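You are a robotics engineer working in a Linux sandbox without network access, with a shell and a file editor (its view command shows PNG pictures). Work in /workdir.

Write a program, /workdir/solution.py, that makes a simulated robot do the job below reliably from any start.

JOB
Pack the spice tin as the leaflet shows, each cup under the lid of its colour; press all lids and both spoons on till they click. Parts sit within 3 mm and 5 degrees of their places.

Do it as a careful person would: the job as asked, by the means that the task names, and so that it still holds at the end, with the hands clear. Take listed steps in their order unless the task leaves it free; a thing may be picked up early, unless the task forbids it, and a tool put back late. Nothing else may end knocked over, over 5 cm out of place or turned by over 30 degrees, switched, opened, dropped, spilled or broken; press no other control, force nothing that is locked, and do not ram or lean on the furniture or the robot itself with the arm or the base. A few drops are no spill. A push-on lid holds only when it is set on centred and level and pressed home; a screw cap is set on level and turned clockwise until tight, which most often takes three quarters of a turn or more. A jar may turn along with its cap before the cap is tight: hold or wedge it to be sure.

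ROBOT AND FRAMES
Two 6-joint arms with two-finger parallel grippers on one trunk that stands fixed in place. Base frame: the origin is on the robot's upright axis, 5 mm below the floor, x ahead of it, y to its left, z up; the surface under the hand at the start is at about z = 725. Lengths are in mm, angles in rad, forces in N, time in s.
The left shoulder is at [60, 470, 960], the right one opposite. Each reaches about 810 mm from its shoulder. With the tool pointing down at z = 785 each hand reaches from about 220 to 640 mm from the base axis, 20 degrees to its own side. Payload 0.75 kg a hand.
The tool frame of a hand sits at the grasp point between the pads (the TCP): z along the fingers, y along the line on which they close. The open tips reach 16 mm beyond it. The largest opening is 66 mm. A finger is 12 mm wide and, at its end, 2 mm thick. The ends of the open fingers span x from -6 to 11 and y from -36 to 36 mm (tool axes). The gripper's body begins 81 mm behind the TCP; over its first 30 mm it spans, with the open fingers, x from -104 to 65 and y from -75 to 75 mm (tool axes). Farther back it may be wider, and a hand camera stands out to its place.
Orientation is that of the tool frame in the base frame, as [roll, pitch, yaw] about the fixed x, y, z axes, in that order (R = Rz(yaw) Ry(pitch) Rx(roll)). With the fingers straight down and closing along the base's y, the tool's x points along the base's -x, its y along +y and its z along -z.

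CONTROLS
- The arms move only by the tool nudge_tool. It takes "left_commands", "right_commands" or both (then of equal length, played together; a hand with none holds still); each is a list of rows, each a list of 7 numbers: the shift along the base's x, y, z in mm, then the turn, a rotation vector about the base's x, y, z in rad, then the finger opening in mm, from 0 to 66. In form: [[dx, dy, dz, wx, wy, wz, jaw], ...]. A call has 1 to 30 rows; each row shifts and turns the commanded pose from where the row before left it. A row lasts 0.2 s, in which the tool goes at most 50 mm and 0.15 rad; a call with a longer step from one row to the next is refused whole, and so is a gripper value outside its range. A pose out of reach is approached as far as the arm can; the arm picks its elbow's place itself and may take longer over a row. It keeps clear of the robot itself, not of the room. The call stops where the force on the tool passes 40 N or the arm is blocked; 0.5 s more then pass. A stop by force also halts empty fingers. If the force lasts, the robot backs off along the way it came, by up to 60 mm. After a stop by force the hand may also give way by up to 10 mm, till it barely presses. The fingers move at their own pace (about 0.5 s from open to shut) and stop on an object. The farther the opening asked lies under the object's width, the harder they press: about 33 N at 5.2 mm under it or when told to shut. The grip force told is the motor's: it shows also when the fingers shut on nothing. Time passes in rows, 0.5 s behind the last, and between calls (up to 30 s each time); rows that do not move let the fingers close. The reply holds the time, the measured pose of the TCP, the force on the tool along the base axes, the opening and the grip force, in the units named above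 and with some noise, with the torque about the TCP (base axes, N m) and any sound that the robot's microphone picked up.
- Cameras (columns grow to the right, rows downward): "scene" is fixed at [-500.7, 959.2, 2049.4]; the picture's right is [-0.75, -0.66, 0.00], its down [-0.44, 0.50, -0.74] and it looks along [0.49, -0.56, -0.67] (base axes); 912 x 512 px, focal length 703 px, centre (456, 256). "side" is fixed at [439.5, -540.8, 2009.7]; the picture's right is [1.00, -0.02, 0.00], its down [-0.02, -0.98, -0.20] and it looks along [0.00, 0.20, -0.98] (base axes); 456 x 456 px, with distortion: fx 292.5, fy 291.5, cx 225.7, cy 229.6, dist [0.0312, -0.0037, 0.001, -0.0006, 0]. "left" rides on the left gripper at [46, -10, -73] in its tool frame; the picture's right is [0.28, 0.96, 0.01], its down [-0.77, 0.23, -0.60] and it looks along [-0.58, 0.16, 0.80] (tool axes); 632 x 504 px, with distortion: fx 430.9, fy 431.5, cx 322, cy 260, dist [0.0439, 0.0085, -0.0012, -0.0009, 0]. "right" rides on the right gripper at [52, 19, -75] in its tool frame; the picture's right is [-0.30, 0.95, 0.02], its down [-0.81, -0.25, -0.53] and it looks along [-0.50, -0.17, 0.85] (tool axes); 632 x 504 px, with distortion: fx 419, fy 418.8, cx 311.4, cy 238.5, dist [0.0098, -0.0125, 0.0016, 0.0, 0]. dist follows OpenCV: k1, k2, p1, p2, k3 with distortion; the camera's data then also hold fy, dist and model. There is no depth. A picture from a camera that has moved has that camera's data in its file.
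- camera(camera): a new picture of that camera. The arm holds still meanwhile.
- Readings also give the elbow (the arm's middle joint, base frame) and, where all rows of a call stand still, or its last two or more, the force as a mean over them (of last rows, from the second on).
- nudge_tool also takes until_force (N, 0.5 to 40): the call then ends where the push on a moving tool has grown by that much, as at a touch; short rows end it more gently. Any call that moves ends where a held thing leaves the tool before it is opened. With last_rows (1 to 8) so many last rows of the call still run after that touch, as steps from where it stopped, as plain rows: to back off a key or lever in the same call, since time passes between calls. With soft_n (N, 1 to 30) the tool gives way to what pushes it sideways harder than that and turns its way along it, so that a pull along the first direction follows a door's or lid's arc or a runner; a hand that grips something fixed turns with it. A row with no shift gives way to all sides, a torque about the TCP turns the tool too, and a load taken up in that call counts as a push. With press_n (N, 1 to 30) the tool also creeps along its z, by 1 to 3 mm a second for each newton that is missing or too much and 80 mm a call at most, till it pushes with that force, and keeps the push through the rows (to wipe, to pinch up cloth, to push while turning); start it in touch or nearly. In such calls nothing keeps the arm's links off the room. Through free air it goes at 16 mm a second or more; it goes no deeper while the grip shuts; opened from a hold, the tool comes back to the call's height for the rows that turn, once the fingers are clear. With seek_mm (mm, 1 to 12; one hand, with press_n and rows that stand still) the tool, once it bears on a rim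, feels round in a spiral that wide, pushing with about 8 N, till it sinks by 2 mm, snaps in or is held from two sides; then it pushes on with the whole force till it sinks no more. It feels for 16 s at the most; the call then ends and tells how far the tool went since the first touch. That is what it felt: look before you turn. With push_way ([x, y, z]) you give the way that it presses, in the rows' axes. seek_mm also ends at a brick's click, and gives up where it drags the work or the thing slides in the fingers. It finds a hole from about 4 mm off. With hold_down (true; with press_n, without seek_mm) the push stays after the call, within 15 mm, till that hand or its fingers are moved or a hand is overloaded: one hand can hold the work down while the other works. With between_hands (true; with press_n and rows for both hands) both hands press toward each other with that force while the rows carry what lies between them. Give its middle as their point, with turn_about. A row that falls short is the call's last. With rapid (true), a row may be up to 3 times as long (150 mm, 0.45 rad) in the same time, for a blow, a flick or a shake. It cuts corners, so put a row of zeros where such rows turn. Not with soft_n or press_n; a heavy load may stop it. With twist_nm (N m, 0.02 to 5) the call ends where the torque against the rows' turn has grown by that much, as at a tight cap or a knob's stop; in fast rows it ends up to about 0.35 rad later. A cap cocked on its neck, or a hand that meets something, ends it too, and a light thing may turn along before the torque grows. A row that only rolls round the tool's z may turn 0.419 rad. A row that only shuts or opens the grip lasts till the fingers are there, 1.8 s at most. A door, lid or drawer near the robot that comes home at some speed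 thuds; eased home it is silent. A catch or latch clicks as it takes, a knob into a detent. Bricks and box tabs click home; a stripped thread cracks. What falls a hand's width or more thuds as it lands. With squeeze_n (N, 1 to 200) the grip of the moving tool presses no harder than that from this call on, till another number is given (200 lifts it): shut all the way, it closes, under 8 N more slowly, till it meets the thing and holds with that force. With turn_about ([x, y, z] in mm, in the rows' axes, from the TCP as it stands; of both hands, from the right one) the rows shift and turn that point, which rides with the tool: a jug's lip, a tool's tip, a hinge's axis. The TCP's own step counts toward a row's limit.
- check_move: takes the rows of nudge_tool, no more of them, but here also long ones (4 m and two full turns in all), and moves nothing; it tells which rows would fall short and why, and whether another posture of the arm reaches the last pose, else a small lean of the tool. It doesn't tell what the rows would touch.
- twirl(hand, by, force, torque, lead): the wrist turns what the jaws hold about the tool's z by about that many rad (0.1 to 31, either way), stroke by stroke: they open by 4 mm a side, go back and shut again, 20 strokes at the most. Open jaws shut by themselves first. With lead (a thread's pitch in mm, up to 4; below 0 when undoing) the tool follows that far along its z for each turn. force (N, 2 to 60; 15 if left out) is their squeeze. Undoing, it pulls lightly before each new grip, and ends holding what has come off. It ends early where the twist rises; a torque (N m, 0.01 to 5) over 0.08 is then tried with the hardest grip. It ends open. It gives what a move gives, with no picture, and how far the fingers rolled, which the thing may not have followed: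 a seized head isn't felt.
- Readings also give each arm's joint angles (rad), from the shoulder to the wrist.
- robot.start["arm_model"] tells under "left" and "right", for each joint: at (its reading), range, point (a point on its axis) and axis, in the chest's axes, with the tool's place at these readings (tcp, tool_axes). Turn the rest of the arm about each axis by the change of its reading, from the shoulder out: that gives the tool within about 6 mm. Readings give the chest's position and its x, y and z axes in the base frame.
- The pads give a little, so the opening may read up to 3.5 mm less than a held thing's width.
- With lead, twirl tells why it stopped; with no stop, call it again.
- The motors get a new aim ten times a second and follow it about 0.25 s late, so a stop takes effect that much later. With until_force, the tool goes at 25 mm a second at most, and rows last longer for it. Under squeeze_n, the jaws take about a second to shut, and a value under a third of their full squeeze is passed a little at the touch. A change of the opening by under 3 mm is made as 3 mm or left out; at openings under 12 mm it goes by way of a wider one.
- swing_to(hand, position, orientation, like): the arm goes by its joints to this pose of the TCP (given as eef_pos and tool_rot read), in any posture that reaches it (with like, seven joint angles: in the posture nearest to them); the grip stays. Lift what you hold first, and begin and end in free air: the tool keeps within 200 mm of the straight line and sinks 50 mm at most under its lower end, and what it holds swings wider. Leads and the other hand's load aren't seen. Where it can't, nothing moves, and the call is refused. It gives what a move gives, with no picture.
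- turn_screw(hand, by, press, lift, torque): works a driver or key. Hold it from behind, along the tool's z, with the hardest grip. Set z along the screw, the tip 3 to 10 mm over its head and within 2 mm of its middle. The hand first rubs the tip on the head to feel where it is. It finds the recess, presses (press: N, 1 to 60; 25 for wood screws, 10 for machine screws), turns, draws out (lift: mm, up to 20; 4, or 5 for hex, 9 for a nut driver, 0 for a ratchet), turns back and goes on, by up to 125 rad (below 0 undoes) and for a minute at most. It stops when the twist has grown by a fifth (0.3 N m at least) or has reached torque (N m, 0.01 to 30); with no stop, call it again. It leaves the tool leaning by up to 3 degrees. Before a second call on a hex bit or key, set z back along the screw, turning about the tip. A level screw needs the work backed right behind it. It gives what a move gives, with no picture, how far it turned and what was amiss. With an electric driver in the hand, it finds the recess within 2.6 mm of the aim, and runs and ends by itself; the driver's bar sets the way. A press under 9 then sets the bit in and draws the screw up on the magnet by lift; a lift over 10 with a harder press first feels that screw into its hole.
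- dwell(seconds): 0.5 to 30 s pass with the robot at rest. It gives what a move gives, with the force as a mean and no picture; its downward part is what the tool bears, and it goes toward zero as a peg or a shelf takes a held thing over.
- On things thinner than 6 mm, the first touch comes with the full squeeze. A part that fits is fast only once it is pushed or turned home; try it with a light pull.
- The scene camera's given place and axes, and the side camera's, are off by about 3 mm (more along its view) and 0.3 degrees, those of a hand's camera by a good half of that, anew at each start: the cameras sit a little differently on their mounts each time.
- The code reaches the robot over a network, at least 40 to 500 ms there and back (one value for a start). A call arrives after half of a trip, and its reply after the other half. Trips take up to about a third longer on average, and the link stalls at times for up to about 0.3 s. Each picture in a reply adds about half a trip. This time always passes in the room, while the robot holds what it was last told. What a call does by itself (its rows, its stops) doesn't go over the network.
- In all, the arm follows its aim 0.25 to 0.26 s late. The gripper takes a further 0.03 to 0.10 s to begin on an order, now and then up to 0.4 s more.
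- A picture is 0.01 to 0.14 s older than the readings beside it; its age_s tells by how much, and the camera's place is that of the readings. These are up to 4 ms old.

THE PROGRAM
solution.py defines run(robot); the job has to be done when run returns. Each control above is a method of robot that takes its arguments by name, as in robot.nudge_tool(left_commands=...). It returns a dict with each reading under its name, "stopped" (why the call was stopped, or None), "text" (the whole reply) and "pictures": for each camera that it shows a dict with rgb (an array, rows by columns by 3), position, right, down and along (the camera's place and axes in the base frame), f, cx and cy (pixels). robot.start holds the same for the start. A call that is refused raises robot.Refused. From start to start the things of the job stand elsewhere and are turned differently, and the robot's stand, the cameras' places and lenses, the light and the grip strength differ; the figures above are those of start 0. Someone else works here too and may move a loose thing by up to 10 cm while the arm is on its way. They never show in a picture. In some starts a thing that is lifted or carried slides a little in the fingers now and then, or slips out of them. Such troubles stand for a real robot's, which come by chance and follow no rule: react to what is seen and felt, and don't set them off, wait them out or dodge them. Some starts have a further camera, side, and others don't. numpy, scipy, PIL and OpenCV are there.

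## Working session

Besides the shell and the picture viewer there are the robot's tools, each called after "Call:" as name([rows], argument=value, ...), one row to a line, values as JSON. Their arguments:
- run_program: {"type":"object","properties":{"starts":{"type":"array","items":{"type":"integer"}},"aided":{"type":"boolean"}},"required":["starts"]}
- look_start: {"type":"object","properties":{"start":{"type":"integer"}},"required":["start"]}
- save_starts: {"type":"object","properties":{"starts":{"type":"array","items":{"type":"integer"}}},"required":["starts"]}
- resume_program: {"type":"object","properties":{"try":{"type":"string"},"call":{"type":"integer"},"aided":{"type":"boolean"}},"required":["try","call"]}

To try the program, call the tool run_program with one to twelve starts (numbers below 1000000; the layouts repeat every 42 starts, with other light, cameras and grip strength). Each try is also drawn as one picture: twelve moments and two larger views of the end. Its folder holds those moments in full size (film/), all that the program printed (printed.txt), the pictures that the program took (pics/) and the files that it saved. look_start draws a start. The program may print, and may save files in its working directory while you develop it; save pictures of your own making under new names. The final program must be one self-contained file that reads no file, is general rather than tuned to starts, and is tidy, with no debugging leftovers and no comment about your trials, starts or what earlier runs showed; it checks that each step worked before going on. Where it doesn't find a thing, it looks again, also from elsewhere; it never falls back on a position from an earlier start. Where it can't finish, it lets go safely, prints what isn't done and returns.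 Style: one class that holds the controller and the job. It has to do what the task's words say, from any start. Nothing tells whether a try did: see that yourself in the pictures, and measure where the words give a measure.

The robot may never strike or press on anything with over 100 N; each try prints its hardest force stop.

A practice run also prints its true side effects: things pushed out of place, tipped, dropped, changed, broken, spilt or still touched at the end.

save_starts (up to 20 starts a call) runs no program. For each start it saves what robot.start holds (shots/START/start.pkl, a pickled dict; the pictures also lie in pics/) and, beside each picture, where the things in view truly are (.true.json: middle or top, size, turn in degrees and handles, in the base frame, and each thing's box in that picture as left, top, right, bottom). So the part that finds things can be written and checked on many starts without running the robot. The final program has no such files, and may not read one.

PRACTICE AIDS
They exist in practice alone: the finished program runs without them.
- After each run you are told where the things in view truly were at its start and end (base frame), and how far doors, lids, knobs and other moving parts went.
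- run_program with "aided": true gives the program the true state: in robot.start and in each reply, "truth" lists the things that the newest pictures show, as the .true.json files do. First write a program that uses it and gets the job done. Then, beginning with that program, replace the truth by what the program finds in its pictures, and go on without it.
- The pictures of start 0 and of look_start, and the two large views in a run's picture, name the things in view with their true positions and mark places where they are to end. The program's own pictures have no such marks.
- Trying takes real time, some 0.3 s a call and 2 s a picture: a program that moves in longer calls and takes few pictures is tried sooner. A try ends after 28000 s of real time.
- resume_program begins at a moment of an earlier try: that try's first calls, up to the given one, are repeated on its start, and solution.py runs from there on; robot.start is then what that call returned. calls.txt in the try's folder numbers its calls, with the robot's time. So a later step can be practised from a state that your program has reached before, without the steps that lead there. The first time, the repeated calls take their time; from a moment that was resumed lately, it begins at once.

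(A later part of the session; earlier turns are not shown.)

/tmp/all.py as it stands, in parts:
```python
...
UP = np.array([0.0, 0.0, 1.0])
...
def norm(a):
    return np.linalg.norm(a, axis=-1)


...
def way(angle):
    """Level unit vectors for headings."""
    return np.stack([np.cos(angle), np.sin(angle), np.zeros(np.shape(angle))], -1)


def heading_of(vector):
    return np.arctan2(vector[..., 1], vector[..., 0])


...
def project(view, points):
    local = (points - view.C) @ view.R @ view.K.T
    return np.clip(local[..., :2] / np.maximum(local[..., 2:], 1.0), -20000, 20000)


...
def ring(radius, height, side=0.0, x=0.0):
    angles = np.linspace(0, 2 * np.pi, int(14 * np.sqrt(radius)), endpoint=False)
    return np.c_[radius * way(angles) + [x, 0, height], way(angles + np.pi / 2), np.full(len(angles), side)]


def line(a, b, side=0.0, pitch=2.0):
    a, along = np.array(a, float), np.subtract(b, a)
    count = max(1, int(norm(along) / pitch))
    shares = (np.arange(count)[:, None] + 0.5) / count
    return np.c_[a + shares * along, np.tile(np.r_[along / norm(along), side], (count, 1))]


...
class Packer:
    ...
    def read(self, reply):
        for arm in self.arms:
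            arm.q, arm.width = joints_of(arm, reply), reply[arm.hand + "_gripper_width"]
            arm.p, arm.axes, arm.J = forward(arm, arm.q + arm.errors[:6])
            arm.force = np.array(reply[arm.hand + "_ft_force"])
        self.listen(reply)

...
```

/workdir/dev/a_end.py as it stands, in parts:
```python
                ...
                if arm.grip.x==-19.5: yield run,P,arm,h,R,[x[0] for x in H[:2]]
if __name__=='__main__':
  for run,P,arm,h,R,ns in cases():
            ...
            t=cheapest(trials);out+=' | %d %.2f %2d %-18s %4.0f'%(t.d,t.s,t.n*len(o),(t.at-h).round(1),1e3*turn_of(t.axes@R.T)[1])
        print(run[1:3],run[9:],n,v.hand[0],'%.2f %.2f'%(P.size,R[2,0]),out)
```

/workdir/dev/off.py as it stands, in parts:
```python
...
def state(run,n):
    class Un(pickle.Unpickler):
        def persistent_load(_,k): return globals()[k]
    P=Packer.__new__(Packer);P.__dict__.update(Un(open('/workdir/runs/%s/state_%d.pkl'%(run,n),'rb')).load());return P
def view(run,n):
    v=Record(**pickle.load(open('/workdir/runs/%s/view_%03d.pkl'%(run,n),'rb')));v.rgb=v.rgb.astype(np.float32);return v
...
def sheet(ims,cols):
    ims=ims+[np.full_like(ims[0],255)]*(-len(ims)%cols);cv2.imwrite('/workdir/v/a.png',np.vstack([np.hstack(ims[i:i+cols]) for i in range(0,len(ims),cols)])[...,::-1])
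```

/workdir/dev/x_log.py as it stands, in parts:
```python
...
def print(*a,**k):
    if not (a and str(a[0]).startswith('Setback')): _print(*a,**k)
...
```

```bash
cd /workdir && ls runs/058_start197/ | grep -v fit_ | tr '\n' ' '; ls runs/058_start197/pics | tr '\n' ' '; cat dev/off.py; sed -n '/TRANSFER black cup/,$p' runs/058_start197/trace.txt | head -40 | cut -c1-200
```

```text
calls.txt film film.png pics printed.txt solution.py state_112.pkl state_131.pkl state_170.pkl state_209.pkl state_232.pkl state_255.pkl state_276.pkl state_297.pkl state_318.pkl state_339.pkl state_360.pkl state_381.pkl state_402.pkl state_66.pkl trace.txt view_070.pkl view_079.pkl view_081.pkl view_085.pkl view_093.pkl view_095.pkl view_103.pkl view_112.pkl view_116.pkl view_125.pkl view_135.pkl view_143.pkl view_145.pkl view_162.pkl view_170.pkl view_174.pkl view_187.pkl view_189.pkl view_192.pkl view_194.pkl view_197.pkl view_199.pkl view_202.pkl view_204.pkl view_207.pkl view_209.pkl view_213.pkl view_215.pkl view_217.pkl view_220.pkl view_222.pkl view_225.pkl view_227.pkl view_230.pkl view_232.pkl view_236.pkl view_238.pkl view_240.pkl view_243.pkl view_245.pkl view_248.pkl view_250.pkl view_253.pkl view_255.pkl view_258.pkl view_260.pkl view_262.pkl view_264.pkl view_266.pkl view_269.pkl view_271.pkl view_274.pkl view_276.pkl view_279.pkl view_281.pkl view_283.pkl view_285.pkl view_287.pkl view_290.pkl view_292.pkl view_295.pkl view_297.pkl view_300.pkl view_302.pkl view_304.pkl view_306.pkl view_308.pkl view_311.pkl view_313.pkl view_316.pkl view_318.pkl view_321.pkl view_323.pkl view_325.pkl view_327.pkl view_329.pkl view_332.pkl view_334.pkl view_337.pkl view_339.pkl view_342.pkl view_344.pkl view_346.pkl view_348.pkl view_350.pkl view_353.pkl view_355.pkl view_358.pkl view_360.pkl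 view_363.pkl view_365.pkl view_367.pkl view_369.pkl view_371.pkl view_374.pkl view_376.pkl view_379.pkl view_381.pkl view_384.pkl view_386.pkl view_388.pkl view_390.pkl view_392.pkl view_395.pkl view_397.pkl view_400.pkl view_402.pkl views.pkl 000_left.json 000_left.png 000_right.json 000_right.png 000_scene.json 000_scene.png 000_side.json 000_side.png 007_right.json 007_right.png 010_right.json 010_right.png 012_right.json 012_right.png 015_right.json 015_right.png 017_right.json 017_right.png 020_right.json 020_right.png 022_right.json 022_right.png 026_left.json 026_left.png 029_left.json 029_left.png 031_left.json 031_left.png 034_left.json 034_left.png 036_left.json 036_left.png 039_left.json 039_left.png 041_left.json 041_left.png 044_left.json 044_left.png 046_left.json 046_left.png 049_left.json 049_left.png 052_left.json 052_left.png 055_left.json 055_left.png 057_left.json 057_left.png 060_left.json 060_left.png 062_left.json 062_left.png 066_right.json 066_right.png 069_right.json 069_right.png 071_right.json 071_right.png 074_right.json 074_right.png 076_right.json 076_right.png 079_right.json 079_right.png 081_right.json 081_right.png 084_right.json 084_right.png 089_left.json 089_left.png 100_left.json 100_left.png 102_left.json 102_left.png 107_right.json 107_right.png 116_right.json 116_right.png 118_right.json 118_right.png 127_right.json 127_right.png 137_left.json 137_left.png 141_right.json 141_right.png 151_right.json 151_right.png 162_left.json 162_left.png 171_left.json 171_left.png 173_left.json 173_left.png 191_left.json 191_left.png 200_left.json 200_left.png 204_right.json 204_right.png 219_left.json 219_left.png 221_left.json 221_left.png 224_right.json 224_right.png 226_right.json 226_right.png 230_left.json 230_left.png 232_left.json 232_left.png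 235_right.json 235_right.png 237_right.json 237_right.png 241_left.json 241_left.png 243_left.json 243_left.png 248_right.json 248_right.png 250_right.json 250_right.png 252_right.json 252_right.png 255_left.json 255_left.png 258_left.json 258_left.png 261_right.json 261_right.png 263_right.json 263_right.png 267_left.json 267_left.png 269_left.json 269_left.png 273_right.json 273_right.png 275_right.json 275_right.png 278_right.json 278_right.png 281_left.json 281_left.png 283_left.json 283_left.png 286_right.json 286_right.png 289_right.json 289_right.png 292_left.json 292_left.png 294_left.json 294_left.png 297_left.json 297_left.png 300_left.json 300_left.png 302_left.json 302_left.png 304_left.json 304_left.png 306_left.json 306_left.png 309_right.json 309_right.png 311_right.json 311_right.png 315_left.json 315_left.png 317_left.json 317_left.png 320_left.json 320_left.png 322_left.json 322_left.png 324_left.json 324_left.png 326_left.json 326_left.png 329_left.json 329_left.png 332_right.json 332_right.png 334_right.json 334_right.png 337_left.json 337_left.png 339_left.json 339_left.png 343_left.json 343_left.png 345_left.json 345_left.png 347_left.json 347_left.png 349_left.json 349_left.png 351_left.json 351_left.png 354_right.json 354_right.png 356_right.json 356_right.png 360_left.json 360_left.png 362_left.json 362_left.png 365_left.json 365_left.png 367_left.json 367_left.png 369_left.json 369_left.png 371_left.json 371_left.png 373_left.json 373_left.png 377_right.json 377_right.png 379_right.json 379_right.png 382_left.json 382_left.png 384_left.json 384_left.png 387_left.json 387_left.png 389_left.json 389_left.png 391_left.json 391_left.png 394_left.json 394_left.png 396_left.json 396_left.png 399_right.json 399_right.png 401_right.json 401_right.png 404_left.json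 404_left.png 406_left.json 406_left.png 409_left.json 409_left.png 412_left.json 412_left.png 414_left.json 414_left.png 416_left.json 416_left.png 418_left.json 418_left.png 421_right.json 421_right.png 423_right.json 423_right.png 426_left.json 426_left.png 428_left.json 428_left.png 432_left.json 432_left.png 434_left.json 434_left.png 436_left.json 436_left.png 438_left.json 438_left.png 440_left.json 440_left.png 443_right.json 443_right.png 445_right.json 445_right.png 448_left.json 448_left.png 451_left.json 451_left.png import sys,pickle,glob,time,copy;sys.path.insert(0,'/workdir/dev')
import numpy as np
np.set_printoptions(precision=2,suppress=True,linewidth=200)
from plot import *
_s=''.join(open(f).read() for f in sorted(glob.glob('/workdir/src/*.py')));open('/tmp/all.py','w').write(_s);exec(compile(_s,'/tmp/all.py','exec'))
def load6(st):
    L=pickle.load(open(f'/workdir/runs/006_start{st}/log.pkl','rb'));S=L[0][2]
    arms={h:arm_of(S,h) for h in HANDS};V=[]
    errs,pts=pickle.load(open(f'/workdir/v/cal{st}.pkl','rb'))
    for h,e in zip(HANDS,errs):
        a=arms[h];a.errors=e.copy();a.errors[6:9]+=a.eye-turn(e[9:])@a.eye
    T={}
    for i,e in enumerate(L[1:]):
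        n,k,r=e[:3]
        if n=='camera':
            h=k['camera']
            if h not in arms or (st==0 and i<52): continue
            v=view_of(r['pictures'][h],arms[h]);hide_fingers(v,3);T.update({t['name']:t for t in r.get('truth',[])});v.call=i+1;V.append(v)
        elif 'left_eef_pos' in r:
            for h,a in arms.items(): a.q=joints_of(a,r);a.width=r[h+'_gripper_width']
    return T,arms,V
def draw(v,things,k=1,outline=None):
    im=cv2.resize((v.rgb*(0.6+0.4*v.clear[...,None])).clip(0,255).astype(np.uint8),None,fx=k,fy=k,interpolation=cv2.INTER_CUBIC)
    for t in things:
        o=t.kind.outline if outline is None else outline
        P=t.at+t.size*o[:,:3]@t.axes.T
        f=(np.cross(o[:,3:6]@t.axes.T,t.axes[:,2])*(v.C-P)).sum(1)>0
        for u in project(v,P-np.outer(f*o[:,6]*t.size,t.axes[:,2])): cv2.circle(im,tuple((((u+.5)*k-.5)*8).round().astype(int)),7,(0,255,255),-1,cv2.LINE_AA,3)
    return im
def crop(v,t,n=380,outline=None):
    u=project(v,t.at+UP*t.kind.height/2);r=1.3*t.kind.radius*v.K[0,0]/((t.at-v.C)@v.R[:,2]);k=n/2/r
    w=copy.copy(v);M=np.array([[k,0,n/2-k*u[0]],[0,k,n/2-k*u[1]],[0,0,1]]);w.K=M@v.K
    w.rgb=cv2.warpAffine(v.rgb,M[:2],(n,n),flags=cv2.INTER_CUBIC);w.clear=cv2.warpAffine(v.clear,M[:2],(n,n))
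    return draw(w,[t],outline=outline)
def load(run,tags=None):
    import json
    S,log,pics=pickle.load(open(f'/workdir/runs/{run}/log.pkl','rb'));arms=[arm_of(S,h) for h in HANDS];V=[]
    for h,tag,q,w,p in pics:
        if tags and tag not in tags: continue
        a=arms[HANDS.index(h)];a.q=q;a.width=w;v=view_of(p,a);hide_fingers(v,6);v.tag=tag;V.append(v)
    return {t['name']:t for t in S['truth']},arms,V,log,S
def load14(st):
    T,arms,V,log,S=load(f'014_start{st}');E,SL,pts=pickle.load(open(f'/workdir/v/c14_{st}.pkl','rb'))
    for a,e in zip(arms,E): a.errors=e
    for v,s in zip(V,SL): v.slop=s;pose_view(v)
    return T,arms,V,pts,S
def near(V,c,n=10,r=20): return sorted([v for v in V if sample(v,project(v,(c+r*way(np.arange(12)))[None]))[1].mean()>.8],key=lambda v:norm(v.C-c))[:n]
def foot(t): return np.r_[t['centre'][:2],t['foot_top_z'][0]]
def state(run,n):
    class Un(pickle.Unpickler):
        def persistent_load(_,k): return globals()[k]
    P=Packer.__new__(Packer);P.__dict__.update(Un(open('/workdir/runs/%s/state_%d.pkl'%(run,n),'rb')).load());return P
def view(run,n):
    v=Record(**pickle.load(open('/workdir/runs/%s/view_%03d.pkl'%(run,n),'rb')));v.rgb=v.rgb.astype(np.float32);return v
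def truth(st): 
    import json
    T={}
    for f in glob.glob(f'/workdir/shots/{st}/pics/*.true.json'):
        j=json.load(open(f));T.update({t['name']:t for t in (j if isinstance(j,list) else j['things'])})
    return T
def polar(v,c,r0,r1,step=.1,n=360):
    rr=np.arange(r0,r1,step);P=c+rr[:,None,None]*way(np.arange(n)*2*np.pi/n)[None];col,s=sample(v,project(v,P));return rr,col,s
def surveyed(st):
    d=sorted(glob.glob(f'/workdir/runs/*_start{st}/views.pkl'))[-1].split('/')[-2]
    n=min(int(f.split('_')[-1][:-4]) for f in glob.glob(f'/workdir/runs/{d}/state_*.pkl'));return state(d,n)
def views_of(P,run):
    V,T,sp=pickle.load(open(f'/workdir/runs/{run}/views.pkl','rb'));W=[]
    for d in V:
        v=Record(**d);v.rgb=cv2.imdecode(v.rgb,-1).astype(np.float32);v.clear=cv2.imdecode(v.clear,-1);v.arm=P.arms[HANDS.index(v.hand)];W.append(v)
    return W,T
def chart(P,title='',k=.42):
    im=np.full((int(700*k),int(1300*k),3),255,np.uint8);u=lambda p:(int((650-p[1])*k),int((830-p[0])*k))
    for p in P.clutter.data: cv2.circle(im,u(p),1,(255,150,150) if p[2]<P.table+60 else (200,0,0),-1)
    for a in P.arms:
        for r in (560,650,700): cv2.circle(im,u(a.shoulder),int(r*k),(180,220,180),1)
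    cv2.line(im,u((182,-650)),u((182,650)),(0,0,0))
    for t in P.trays: cv2.polylines(im,[np.array([u(t.at+t.axes[:,:2]@(t.kind.half*t.size*c)) for c in ([1,1],[1,-1],[-1,-1],[-1,1])])],True,(120,120,120))
    for t in P.parts+[P.tin]:
        for x,y,r,_ in P.size*np.array(t.kind.solids): cv2.circle(im,u(t.at+t.axes@[x,y,0]),int(r*k),(0,0,200),1)
    cv2.putText(im,title,(3,15),0,.5,(0,0,0));return im
def sheet(ims,cols):
    ims=ims+[np.full_like(ims[0],255)]*(-len(ims)%cols);cv2.imwrite('/workdir/v/a.png',np.vstack([np.hstack(ims[i:i+cols]) for i in range(0,len(ims),cols)])[...,::-1])
    170 TRANSFER black cup
171 377.6 l goal [ 330.   339.4 1085. ] miss [ 0.9 -2.   0.4] [-1.9  3.8  0.9] F [12.9 -7.7  6.6] w 66.1 spare [-2.6 -7.9 11.  -0.2 -4.4 -2.8]
172 380.7 r goal [ 455.2 -283.2  830.3] miss [-0.   0.3  1. ] [ 3.8 -2.1 -0.5] F [3.9 1.1 5.5] w 65.8 spare [ 2.1  3.6 -1.7 -0.2  2.2  2. ]
175 383.8 r goal [ 466.  -277.   781.8] miss [-2.9  0.5 -1.7] [-3.8  4.   4.3] F [-5.1 -3.7  5.1] w 65.8 spare [-4.5 -0.7 -6.7  2.6  1.9 -1.8]
176 385.3 r goal [ 466.  -277.   776.8] miss [ 0.5 -0.6  0.3] [-0.5  0.2 -0.1] F [-13.8  -5.3   4.2] w 65.8 spare [-1.6 -0.6 -3.5  2.4 -0.4 -0.1]
179 389.9 r goal [ 466.  -277.   760.8] miss [1.4 0.3 1. ] [ 3.2 -0.5 -1.5] F [4.3 0.4 5.3] w 65.8 spare [-0.1 -0.6  3.  -0.3 -4.1  2. ]
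    179 GUIDE [1.5 0.3 1. ] to [0] calls 4
181 393.7 r goal [ 467.8 -276.6  837.2] miss [-1.8 -1.2 -2.6] [-1.3  3.5 -1.7] F [-3.  -1.  -9.1] w 50.4 spare [-1.  -1.1 -9.7  3.3  5.8 -2.1]
  ! 182 {'stopped': 'stopped in row 7 (right hand): the held thing left the tool; the commanded pose is now the measured one'}
182 396.2 r goal [347.1  -1.4 837.2] miss [  45.3 -109.    -1.3] [  -5.2    6.5 -175.2] F [5.9 6.4 0.4] w 43.7 spare [0. 0. 0. 0. 0. 0.]
    182 TROUBLE put the right arm was stopped: stopped in row 7 (right hand): the held thing left the tool; the commanded pose is now the measured one
184 399.6 r goal [ 392.3 -110.4  875.9] miss [-1.1 -1.5 -4. ] [-9.3  8.6 -3. ] F [-2.4 -2.1 -8.3] w 59.9 spare [ 0.5 -7.6 -1.4  0.9 -3.9 -2.7]
185 402.7 r goal [ 330.  -339.6 1085. ] miss [ 0.2 -2.7  1.3] [-0.2 -5.3 -0.2] F [12.8  7.4  5.7] w 59.9 spare [ 6.8  5.8 -2.2  3.2  0.2  6. ]
186 406.0 l goal [340.9 107.6 910.8] miss [ 3.6 -3.1 -3.8] [10.9 15.  -0.8] F [ 1.9 -1.5  5.1] w 66.1 spare [  4.3 -31.3  41.2  -6.9 -24.6   6.8]
188 408.6 l goal [381.5 159.2 910.8] miss [ 1.2  0.4 -2. ] [13.  -9.6  1.2] F [ 13.3 -13.5  -2.1] w 66.1 spare [ -4.4 -27.5  27.7  11.4 -17.1 -11.9]
    189 SEE [422.1  85.6 715.6] head 89.8 ti ti wh ye [0.7 1.8]
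190 412.5 l goal [ 330.   339.4 1085. ] miss [ 0.9 -4.1 -6.3] [10.1 27.9 -3.1] F [12.4 -7.6  6.8] w 66.1 spare [ -8.9 -29.2  20.8   2.  -11.9  -5.9]
191 415.6 r goal [ 266.5 -111.9  975.8] miss [-2.2 -0.5 -1.3] [ 3.   4.4 -0.5] F [2.3 2.9 5.9] w 65.8 spare [ -1.6   5.5 -11.8  -4.6   6.2  -1.4]
193 419.4 r goal [ 366.7 -234.6  975.8] miss [ 0.2 -2.2 -3.3] [-10.8   2.2  -5.1] F [-12.7  -7.1  -5.3] w 65.8 spare [  0.8  -0.4 -12.9   8.    7.3  -6.4]
195 428.1 r goal [ 330.  -339.6 1085. ] miss [ 2.  -0.6  1.8] [ 3.8 -4.6  0.9] F [11.7  6.4  5.8] w 65.8 spare [ 5.6 -1.5 -2.2  0.2  1.3  6.4]
196 431.2 l goal [270.8  80.9 975.8] miss [ 0.6 -0.8 -3.3] [ 1.8 17.9 -3.5] F [ 1.6 -0.7  6.4] w 66.1 spare [  7.6 -16.   15.6 -15.9  -6.6  14.6]
198 435.2 l goal [391.7 233.9 975.8] miss [ 2.1 -1.5 -2.7] [16.6 -3.8  1.2] F [-12.2   7.   -3.3] w 66.1 spare [ -8.3 -22.9  18.1  16.6  -6.7 -13.9]
200 443.7 l goal [ 330.   339.4 1085. ] miss [ 1.3 -3.  -5.6] [12.1 19.9 -5.3] F [12.4 -7.2  3.9] w 66.1 spare [ -8.8 -27.1  17.6   6.1  -6.   -2.9]
201 446.8 r goal [ 350.  -163.4  975.8] miss [0.1 1.7 0.2] [4.3 2.9 1.4] F [2.9 2.8 6.7] w 65.8 spare [-0.1 -3.2  2.9 -5.2 -0.3  2.6]
203 450.6 r goal [ 419.7 -305.7  975.8] miss [-1.4 -0.4 -3. ] [-7.2  5.9 -5.2] F [-14.6  -4.1  -5.6] w 65.8 spare [-2.8 -4.6 -5.   4.9  1.3 -9.3]
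205 460.3 r goal [ 330.  -339.6 1085. ] miss [ 1.2 -0.9  0.7] [ 4.3 -6.  -0.2] F [13.2  5.   5.3] w 65.8 spare [ 4.4  1.2 -4.1 -0.4  5.2  4.9]
206 463.4 l goal [365.6 302.8 975.8] miss [ 0.3 -2.6  0.7] [-17.   11.3  -4.1] F [1.1 1.4 5.6] w 66.1 spare [  4.9 -17.9  16.6 -21.3  -4.9  17. ]
208 467.6 l goal [370.1 497.8 975.8] miss [-0.2 -3.3 -2. ] [19.1  5.2  1.9] F [-10.6  -2.6  -4.3] w 66.1 spare [-24.  -11.7   3.8  21.6   1.9 -32.4]
    209 DONE black cup r4/6 >
    209 TROUBLE _transfer the black cup was not found
    209 TRANSFER black cup
210 475.3 l goal [ 330.   339.4 1085. ] miss [ 0.1 -0.4 -0.8] [ 5.6 11.3 -3.6] F [-10.    5.2  -7.2] w 66.1 spare [ -1.1 -18.5   7.3   5.3  -9.7   2.5]
211 480.0 r goal [ 389.4 -123.7  827.6] miss [-0.8  0.8  0.1] [ 1.1 -4.   0.9] F [3.3 3.3 5. ] w 65.8 spare [-3.3  2.2 -6.5  2.4  5.4 -3.5]
214 484.9 r goal [ 266.5 -111.9  975.8] miss [ 0.6 -1.6 -1. ] [-2.8 -0.3  1.8] F [ 0.5 -1.3 -9.2] w 65.8 spare [ 2.5  1.3 -5.9  1.5  2.1  3.8]
216 488.6 r goal [ 366.7 -234.6  975.8] miss [ 0.5 -1.   0.2] [-2.   3.3 -3.2] F [-7.6 -3.1 -0.5] w 65.8 spare [ 3.  -1.  -0.4 -0.1 -3.4 -0.5]
218 497.0 r goal [ 330.  -339.6 1085. ] miss [1.8 0.  2.5] [-1.  -8.1  3.7] F [12.   7.   5.7] w 65.8 spare [-0.2 -1.6  9.3  4.4 -2.1  3.7]
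219 500.1 l goal [270.8  80.9 975.8] miss [ 2.2 -2.3 -2.4] [-0.5 16.1 -2.2] F [ 1.6 -0.1  5.6] w 66.1 spare [  9.  -19.   20.  -14.8  -8.9  14.8]
221 504.1 l goal [391.7 233.9 975.8] miss [ 1.  -0.8 -2.1] [15.4 -7.   4.1] F [-12.4   6.3  -2.8] w 66.1 spare [ -8.8 -17.6  12.5  17.6  -4.3 -17.3]
223 512.8 l goal [ 330.   339.4 1085. ] miss [ 1.2 -3.5 -5.8] [11.4 20.3 -3.5] F [11.7 -7.3  4.4] w 66.1 spare [-10.1 -26.6  13.6   5.5  -5.1  -6.1]
224 515.9 r goal [ 350.  -163.4  975.8] miss [0.4 1.7 0.7] [ 1.4 -3.6  3.6] F [2.7 2.6 6.9] w 65.8 spare [-2.7 -2.3  9.8  2.7  0.2  0.4]
```

```bash
cd /workdir && cat > v/t.py <<'EOF'
exec(open('/workdir/dev/off.py').read())
r='058_start197'
sheet([view(r,n).rgb.clip(0,255).astype(np.uint8) for n in (192,194,202,213)],2)
EOF
python v/t.py
```

```text
(no output)
```

View /workdir/v/a.png

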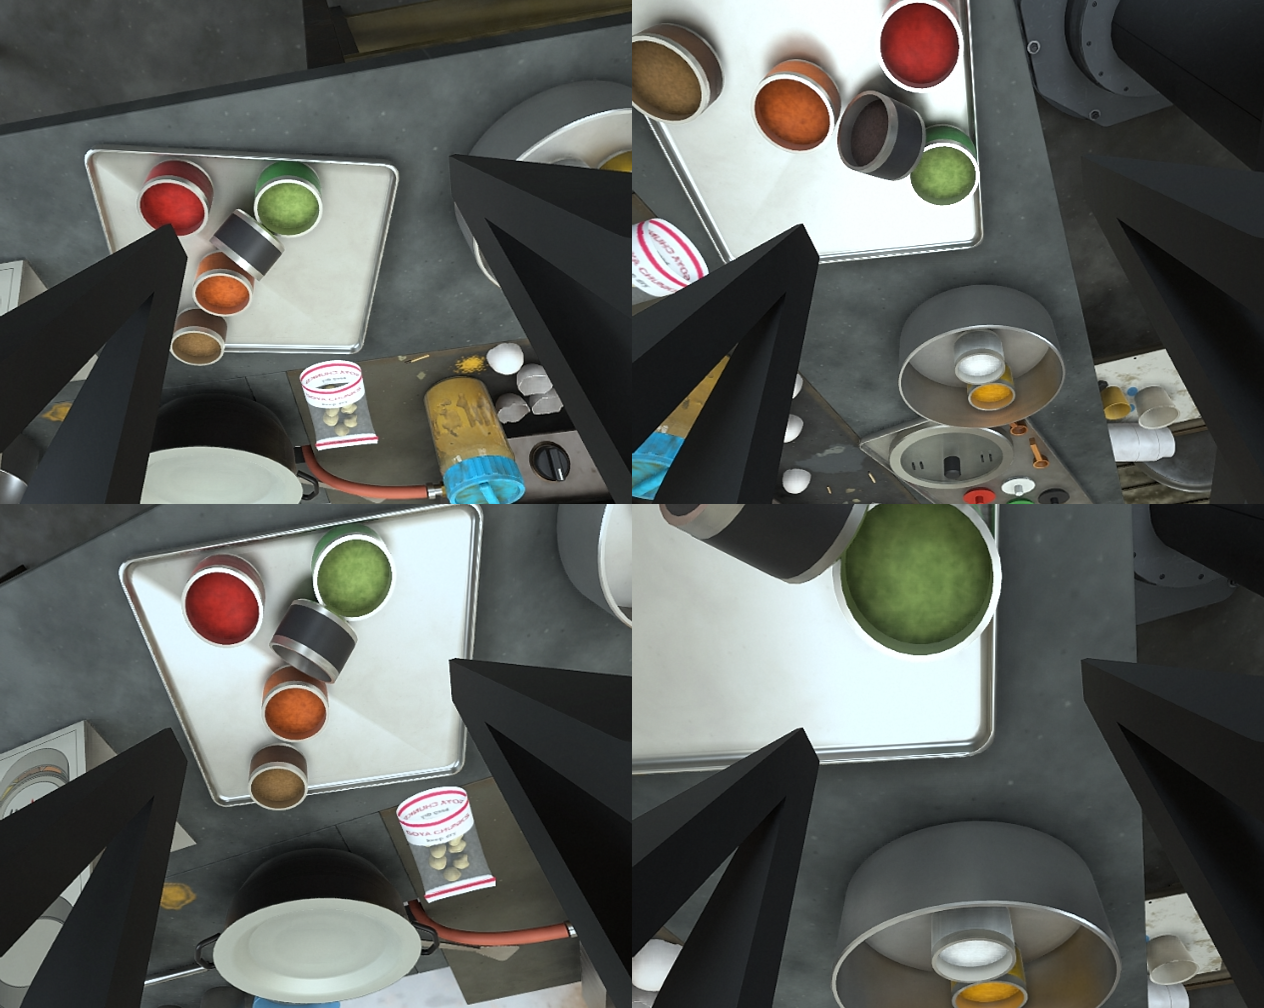

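```bash
cd /workdir && ls runs/*/trace.txt | wc -l; for f in runs/*/trace.txt; do awk -v f=$(basename $(dirname $f)) '/TRANSFER/{t=$3" "$4} /TROUBLE.*(left the tool|slipped)/{print f,$1,t}' $f; done | awk '{k=$1" "$3" "$4; if(k!=p) printf "%s; ", $0; p=k}'; echo; grep -h "seek.*tilt 0.[0-9]*[1-9]" runs/0[3-5]*/printed.txt | grep -v "black cup \[0" | head -30; grep -l "Stopped because" runs/0[45]*/printed.txt
```

```text
145
032_start19 175 red cup; 041_start19 279 red cup; 041_start24 795 orange lid; 046_start19 244 orange cup; 046_start24 185 black cup; 050_start27 238 green cup; 050_start27 467 black lid; 051_start49 135 black cup; 051_start51 248 green cup; 051_start59 162 black cup; 052_start33 599 glass lid; 053_start53 157 black cup; 053_start73 191 red cup; 053_start92 244 orange cup; 054_start109 195 yellow cup; 054_start98 684 glass lid; 055_start127 213 green cup; 055_start136 162 yellow cup; 055_start145 288 brown cup; 055_start149 138 yellow cup; 055_start155 259 green cup; 057_start180 136 yellow cup; 057_start180 633 glass lid; 057_start183 121 yellow cup; 058_start193 788 glass lid; 058_start197 182 black cup; 
  seek 190 198 white cup [187.  -14.9  -5. ] tilt 0.65
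  seek 640 645 glass lid [19.4 23.8  8.2] tilt 0.04
  seek 127 131 yellow cup [ 18.8 -23.5   7. ] tilt 0.31
  seek 236 255 black cup [-117.5  475.8   32.3] tilt 0.37
runs/041_start11/printed.txt
runs/041_start19/printed.txt
runs/041_start24/printed.txt
runs/046_start27/printed.txt
runs/049_start18/printed.txt
runs/049_start27/printed.txt
runs/050_start18/printed.txt
runs/050_start27/printed.txt
runs/052_start31/printed.txt
runs/052_start53/printed.txt
runs/053_start73/printed.txt
runs/054_start134/printed.txt
runs/055_start136/printed.txt
runs/055_start149/printed.txt
runs/058_start197/printed.txt
```

```bash
cd /workdir && cp -r src dev/src_v7 && cat > v/t.py <<'EOF'
exec(open('/workdir/dev/off.py').read())
RIM=ring(26.8,18)[::3]
DRUM=np.vstack([RIM,RIM[RIM[:,0]>0]*[1,1,-1,1,1,1,1]]+[line((0,y,-18),(0,y,18),0,4.5) for y in (-26.8,26.8)])
def edge_layers(colours,weight):
    gx, gy = (cv2.Sobel(colours, -1, *order, scale=1 / 8) for order in ((1, 0), (0, 1)))
    xx, yy, xy = (cv2.transform(a * b, np.ones((1, 3))) for a, b in ((gx, gx), (gy, gy), (gx, gy)))
    share = weight / (xx + yy + 0.5 * cv2.blur(xx + yy, (5, 5)) + 9)
    return cv2.merge([(xx - yy) * share, 2 * xy * share, weight])
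def drum_score(views,blur,middles,axes,size,outline=DRUM):
    total=np.zeros((len(middles),2))
    for view in views:
        if not hasattr(view,'F'): view.F={}
        if blur not in view.F: view.F[blur]=cv2.GaussianBlur(edge_layers(view.rgb,view.clear.astype(np.float32)),(0,0),blur)
        sight=view.C-middles
        ax=axes*np.sign((axes*sight).sum(1))[:,None]
        side=np.cross(ax,sight);side/=norm(side)[:,None]
        frames=np.stack([np.cross(side,ax),side,ax],1)
        points=middles[:,None]+size*outline[:,:3]@frames
        pixels=project(view,points);along=project(view,points+outline[:,3:6]@frames)-pixels
        e=cv2.remap(view.F[blur],pixels.astype(np.float32),None,cv2.INTER_LINEAR)
        total+=np.c_[-(e*way(2*heading_of(along))).sum(2).mean(1),e[...,2].mean(1)]
    total/=len(views)
    return total[:,0]/np.sqrt(np.maximum(total[:,1],.3))
def drums(views,middle,half,size,count=25):
    spots=middle+np.mgrid[-half:half:5,-half:half:5,0:1].reshape(3,-1).T;spots=spots[norm(spots-middle)<half]
    ways=np.array([UP*np.cos(t)+np.sin(t)*way(h) for t in (.85,1.2,1.5) for h in np.arange(20)*np.pi/10+t])
    t0=time.time();S=np.array([drum_score(views,3,spots,a[None],size) for a in ways]);print('coarse',time.time()-t0)
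    best,which=S.max(0),S.argmax(0);rnd=np.random.default_rng(0);out=[]
    for _ in range(count):
        i=best.argmax();at,ax,s0=spots[i],ways[which[i]],best[i];best[norm(spots-at)<12]=-1
        for spread,blur in ((4,3),(3,2),(2,2),(1.5,1),(.8,1),(.4,1)):
            A=at+spread*rnd.normal(size=(400,3))*[1,1,1.5];X=ax+spread/25*rnd.normal(size=(400,3));A[0]=at;X[0]=ax;X/=norm(X)[:,None]
            s=drum_score(views,blur,A,X,size);at,ax=A[s.argmax()],X[s.argmax()]
        out.append((s.max(),s0,at,ax,_))
    return sorted(out,key=lambda o:-o[0])
if __name__=='__main__':
  r='058_start197';P=state(r,209)
  for ns in ((192,194),(202,204),(197,199),(207,209)):
    V=[view(r,n) for n in ns];mid=np.r_[{192:P.cups[2].at,202:P.trays[0].at,197:P.tin.at,207:P.trays[1].at}[ns[0]][:2],P.table+31]
    t0=time.time();D=drums(V,mid,220,P.size);print(ns,time.time()-t0)
    for s,s0,at,ax,k in D[:5]: print('  %.2f %.2f'%(s,s0),k,at,ax)
EOF
python v/t.py
```

```text
coarse 5.2641918659210205
(192, 194) 6.02769660949707
  0.40 0.20 3 [ 424.44 -179.66  748.21] [ 0.44 -0.71  0.55]
  0.37 0.19 4 [ 377.81 -226.03  733.45] [ 0.18 -0.05  0.98]
  0.37 0.19 6 [ 472.65 -217.79  731.66] [-0.61 -0.1   0.79]
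  0.36 0.18 9 [ 472.16 -216.    733.16] [-0.6  -0.07  0.79]
  0.36 0.16 14 [ 476.33 -217.33  726.57] [-0.55 -0.13  0.83]
coarse 5.56846284866333
(202, 204) 6.366519451141357
  0.42 0.23 1 [ 423.8  -179.26  748.01] [ 0.46 -0.71  0.53]
  0.41 0.22 2 [ 378.16 -222.01  721.95] [-0.08 -0.07  0.99]
  0.41 0.18 7 [ 375.19 -227.43  720.65] [ 0.28 -0.2   0.94]
  0.40 0.20 4 [ 468.48 -211.39  736.91] [ 0.06 -0.16  0.99]
  0.39 0.18 6 [ 544.71 -256.55  715.39] [-0.55 -0.01  0.83]
coarse 4.822960138320923
(197, 199) 5.614038705825806
  0.37 0.19 6 [422.3   81.59 733.68] [-0.43  0.49  0.76]
  0.36 0.24 0 [423.45  82.03 733.3 ] [-0.53  0.43  0.73]
  0.36 0.18 11 [423.09  82.   734.13] [-0.52  0.45  0.72]
  0.36 0.22 2 [ 389.49 -133.3   740.43] [-0.07  0.73  0.68]
  0.34 0.16 17 [415.45  87.57 735.98] [-0.03  0.64  0.77]
coarse 4.866003751754761
(207, 209) 5.603726625442505
  0.40 0.20 3 [528.18 524.78 730.01] [-0.56 -0.25  0.79]
  0.40 0.24 0 [527.67 524.57 730.69] [-0.56 -0.25  0.79]
  0.34 0.20 1 [446.29 427.07 726.32] [-0.13 -0.42  0.9 ]
  0.33 0.16 20 [518.65 515.79 744.98] [-0.23 -0.82  0.53]
  0.32 0.18 7 [510.81 439.39 728.13] [-0.39 -0.21  0.9 ]
```

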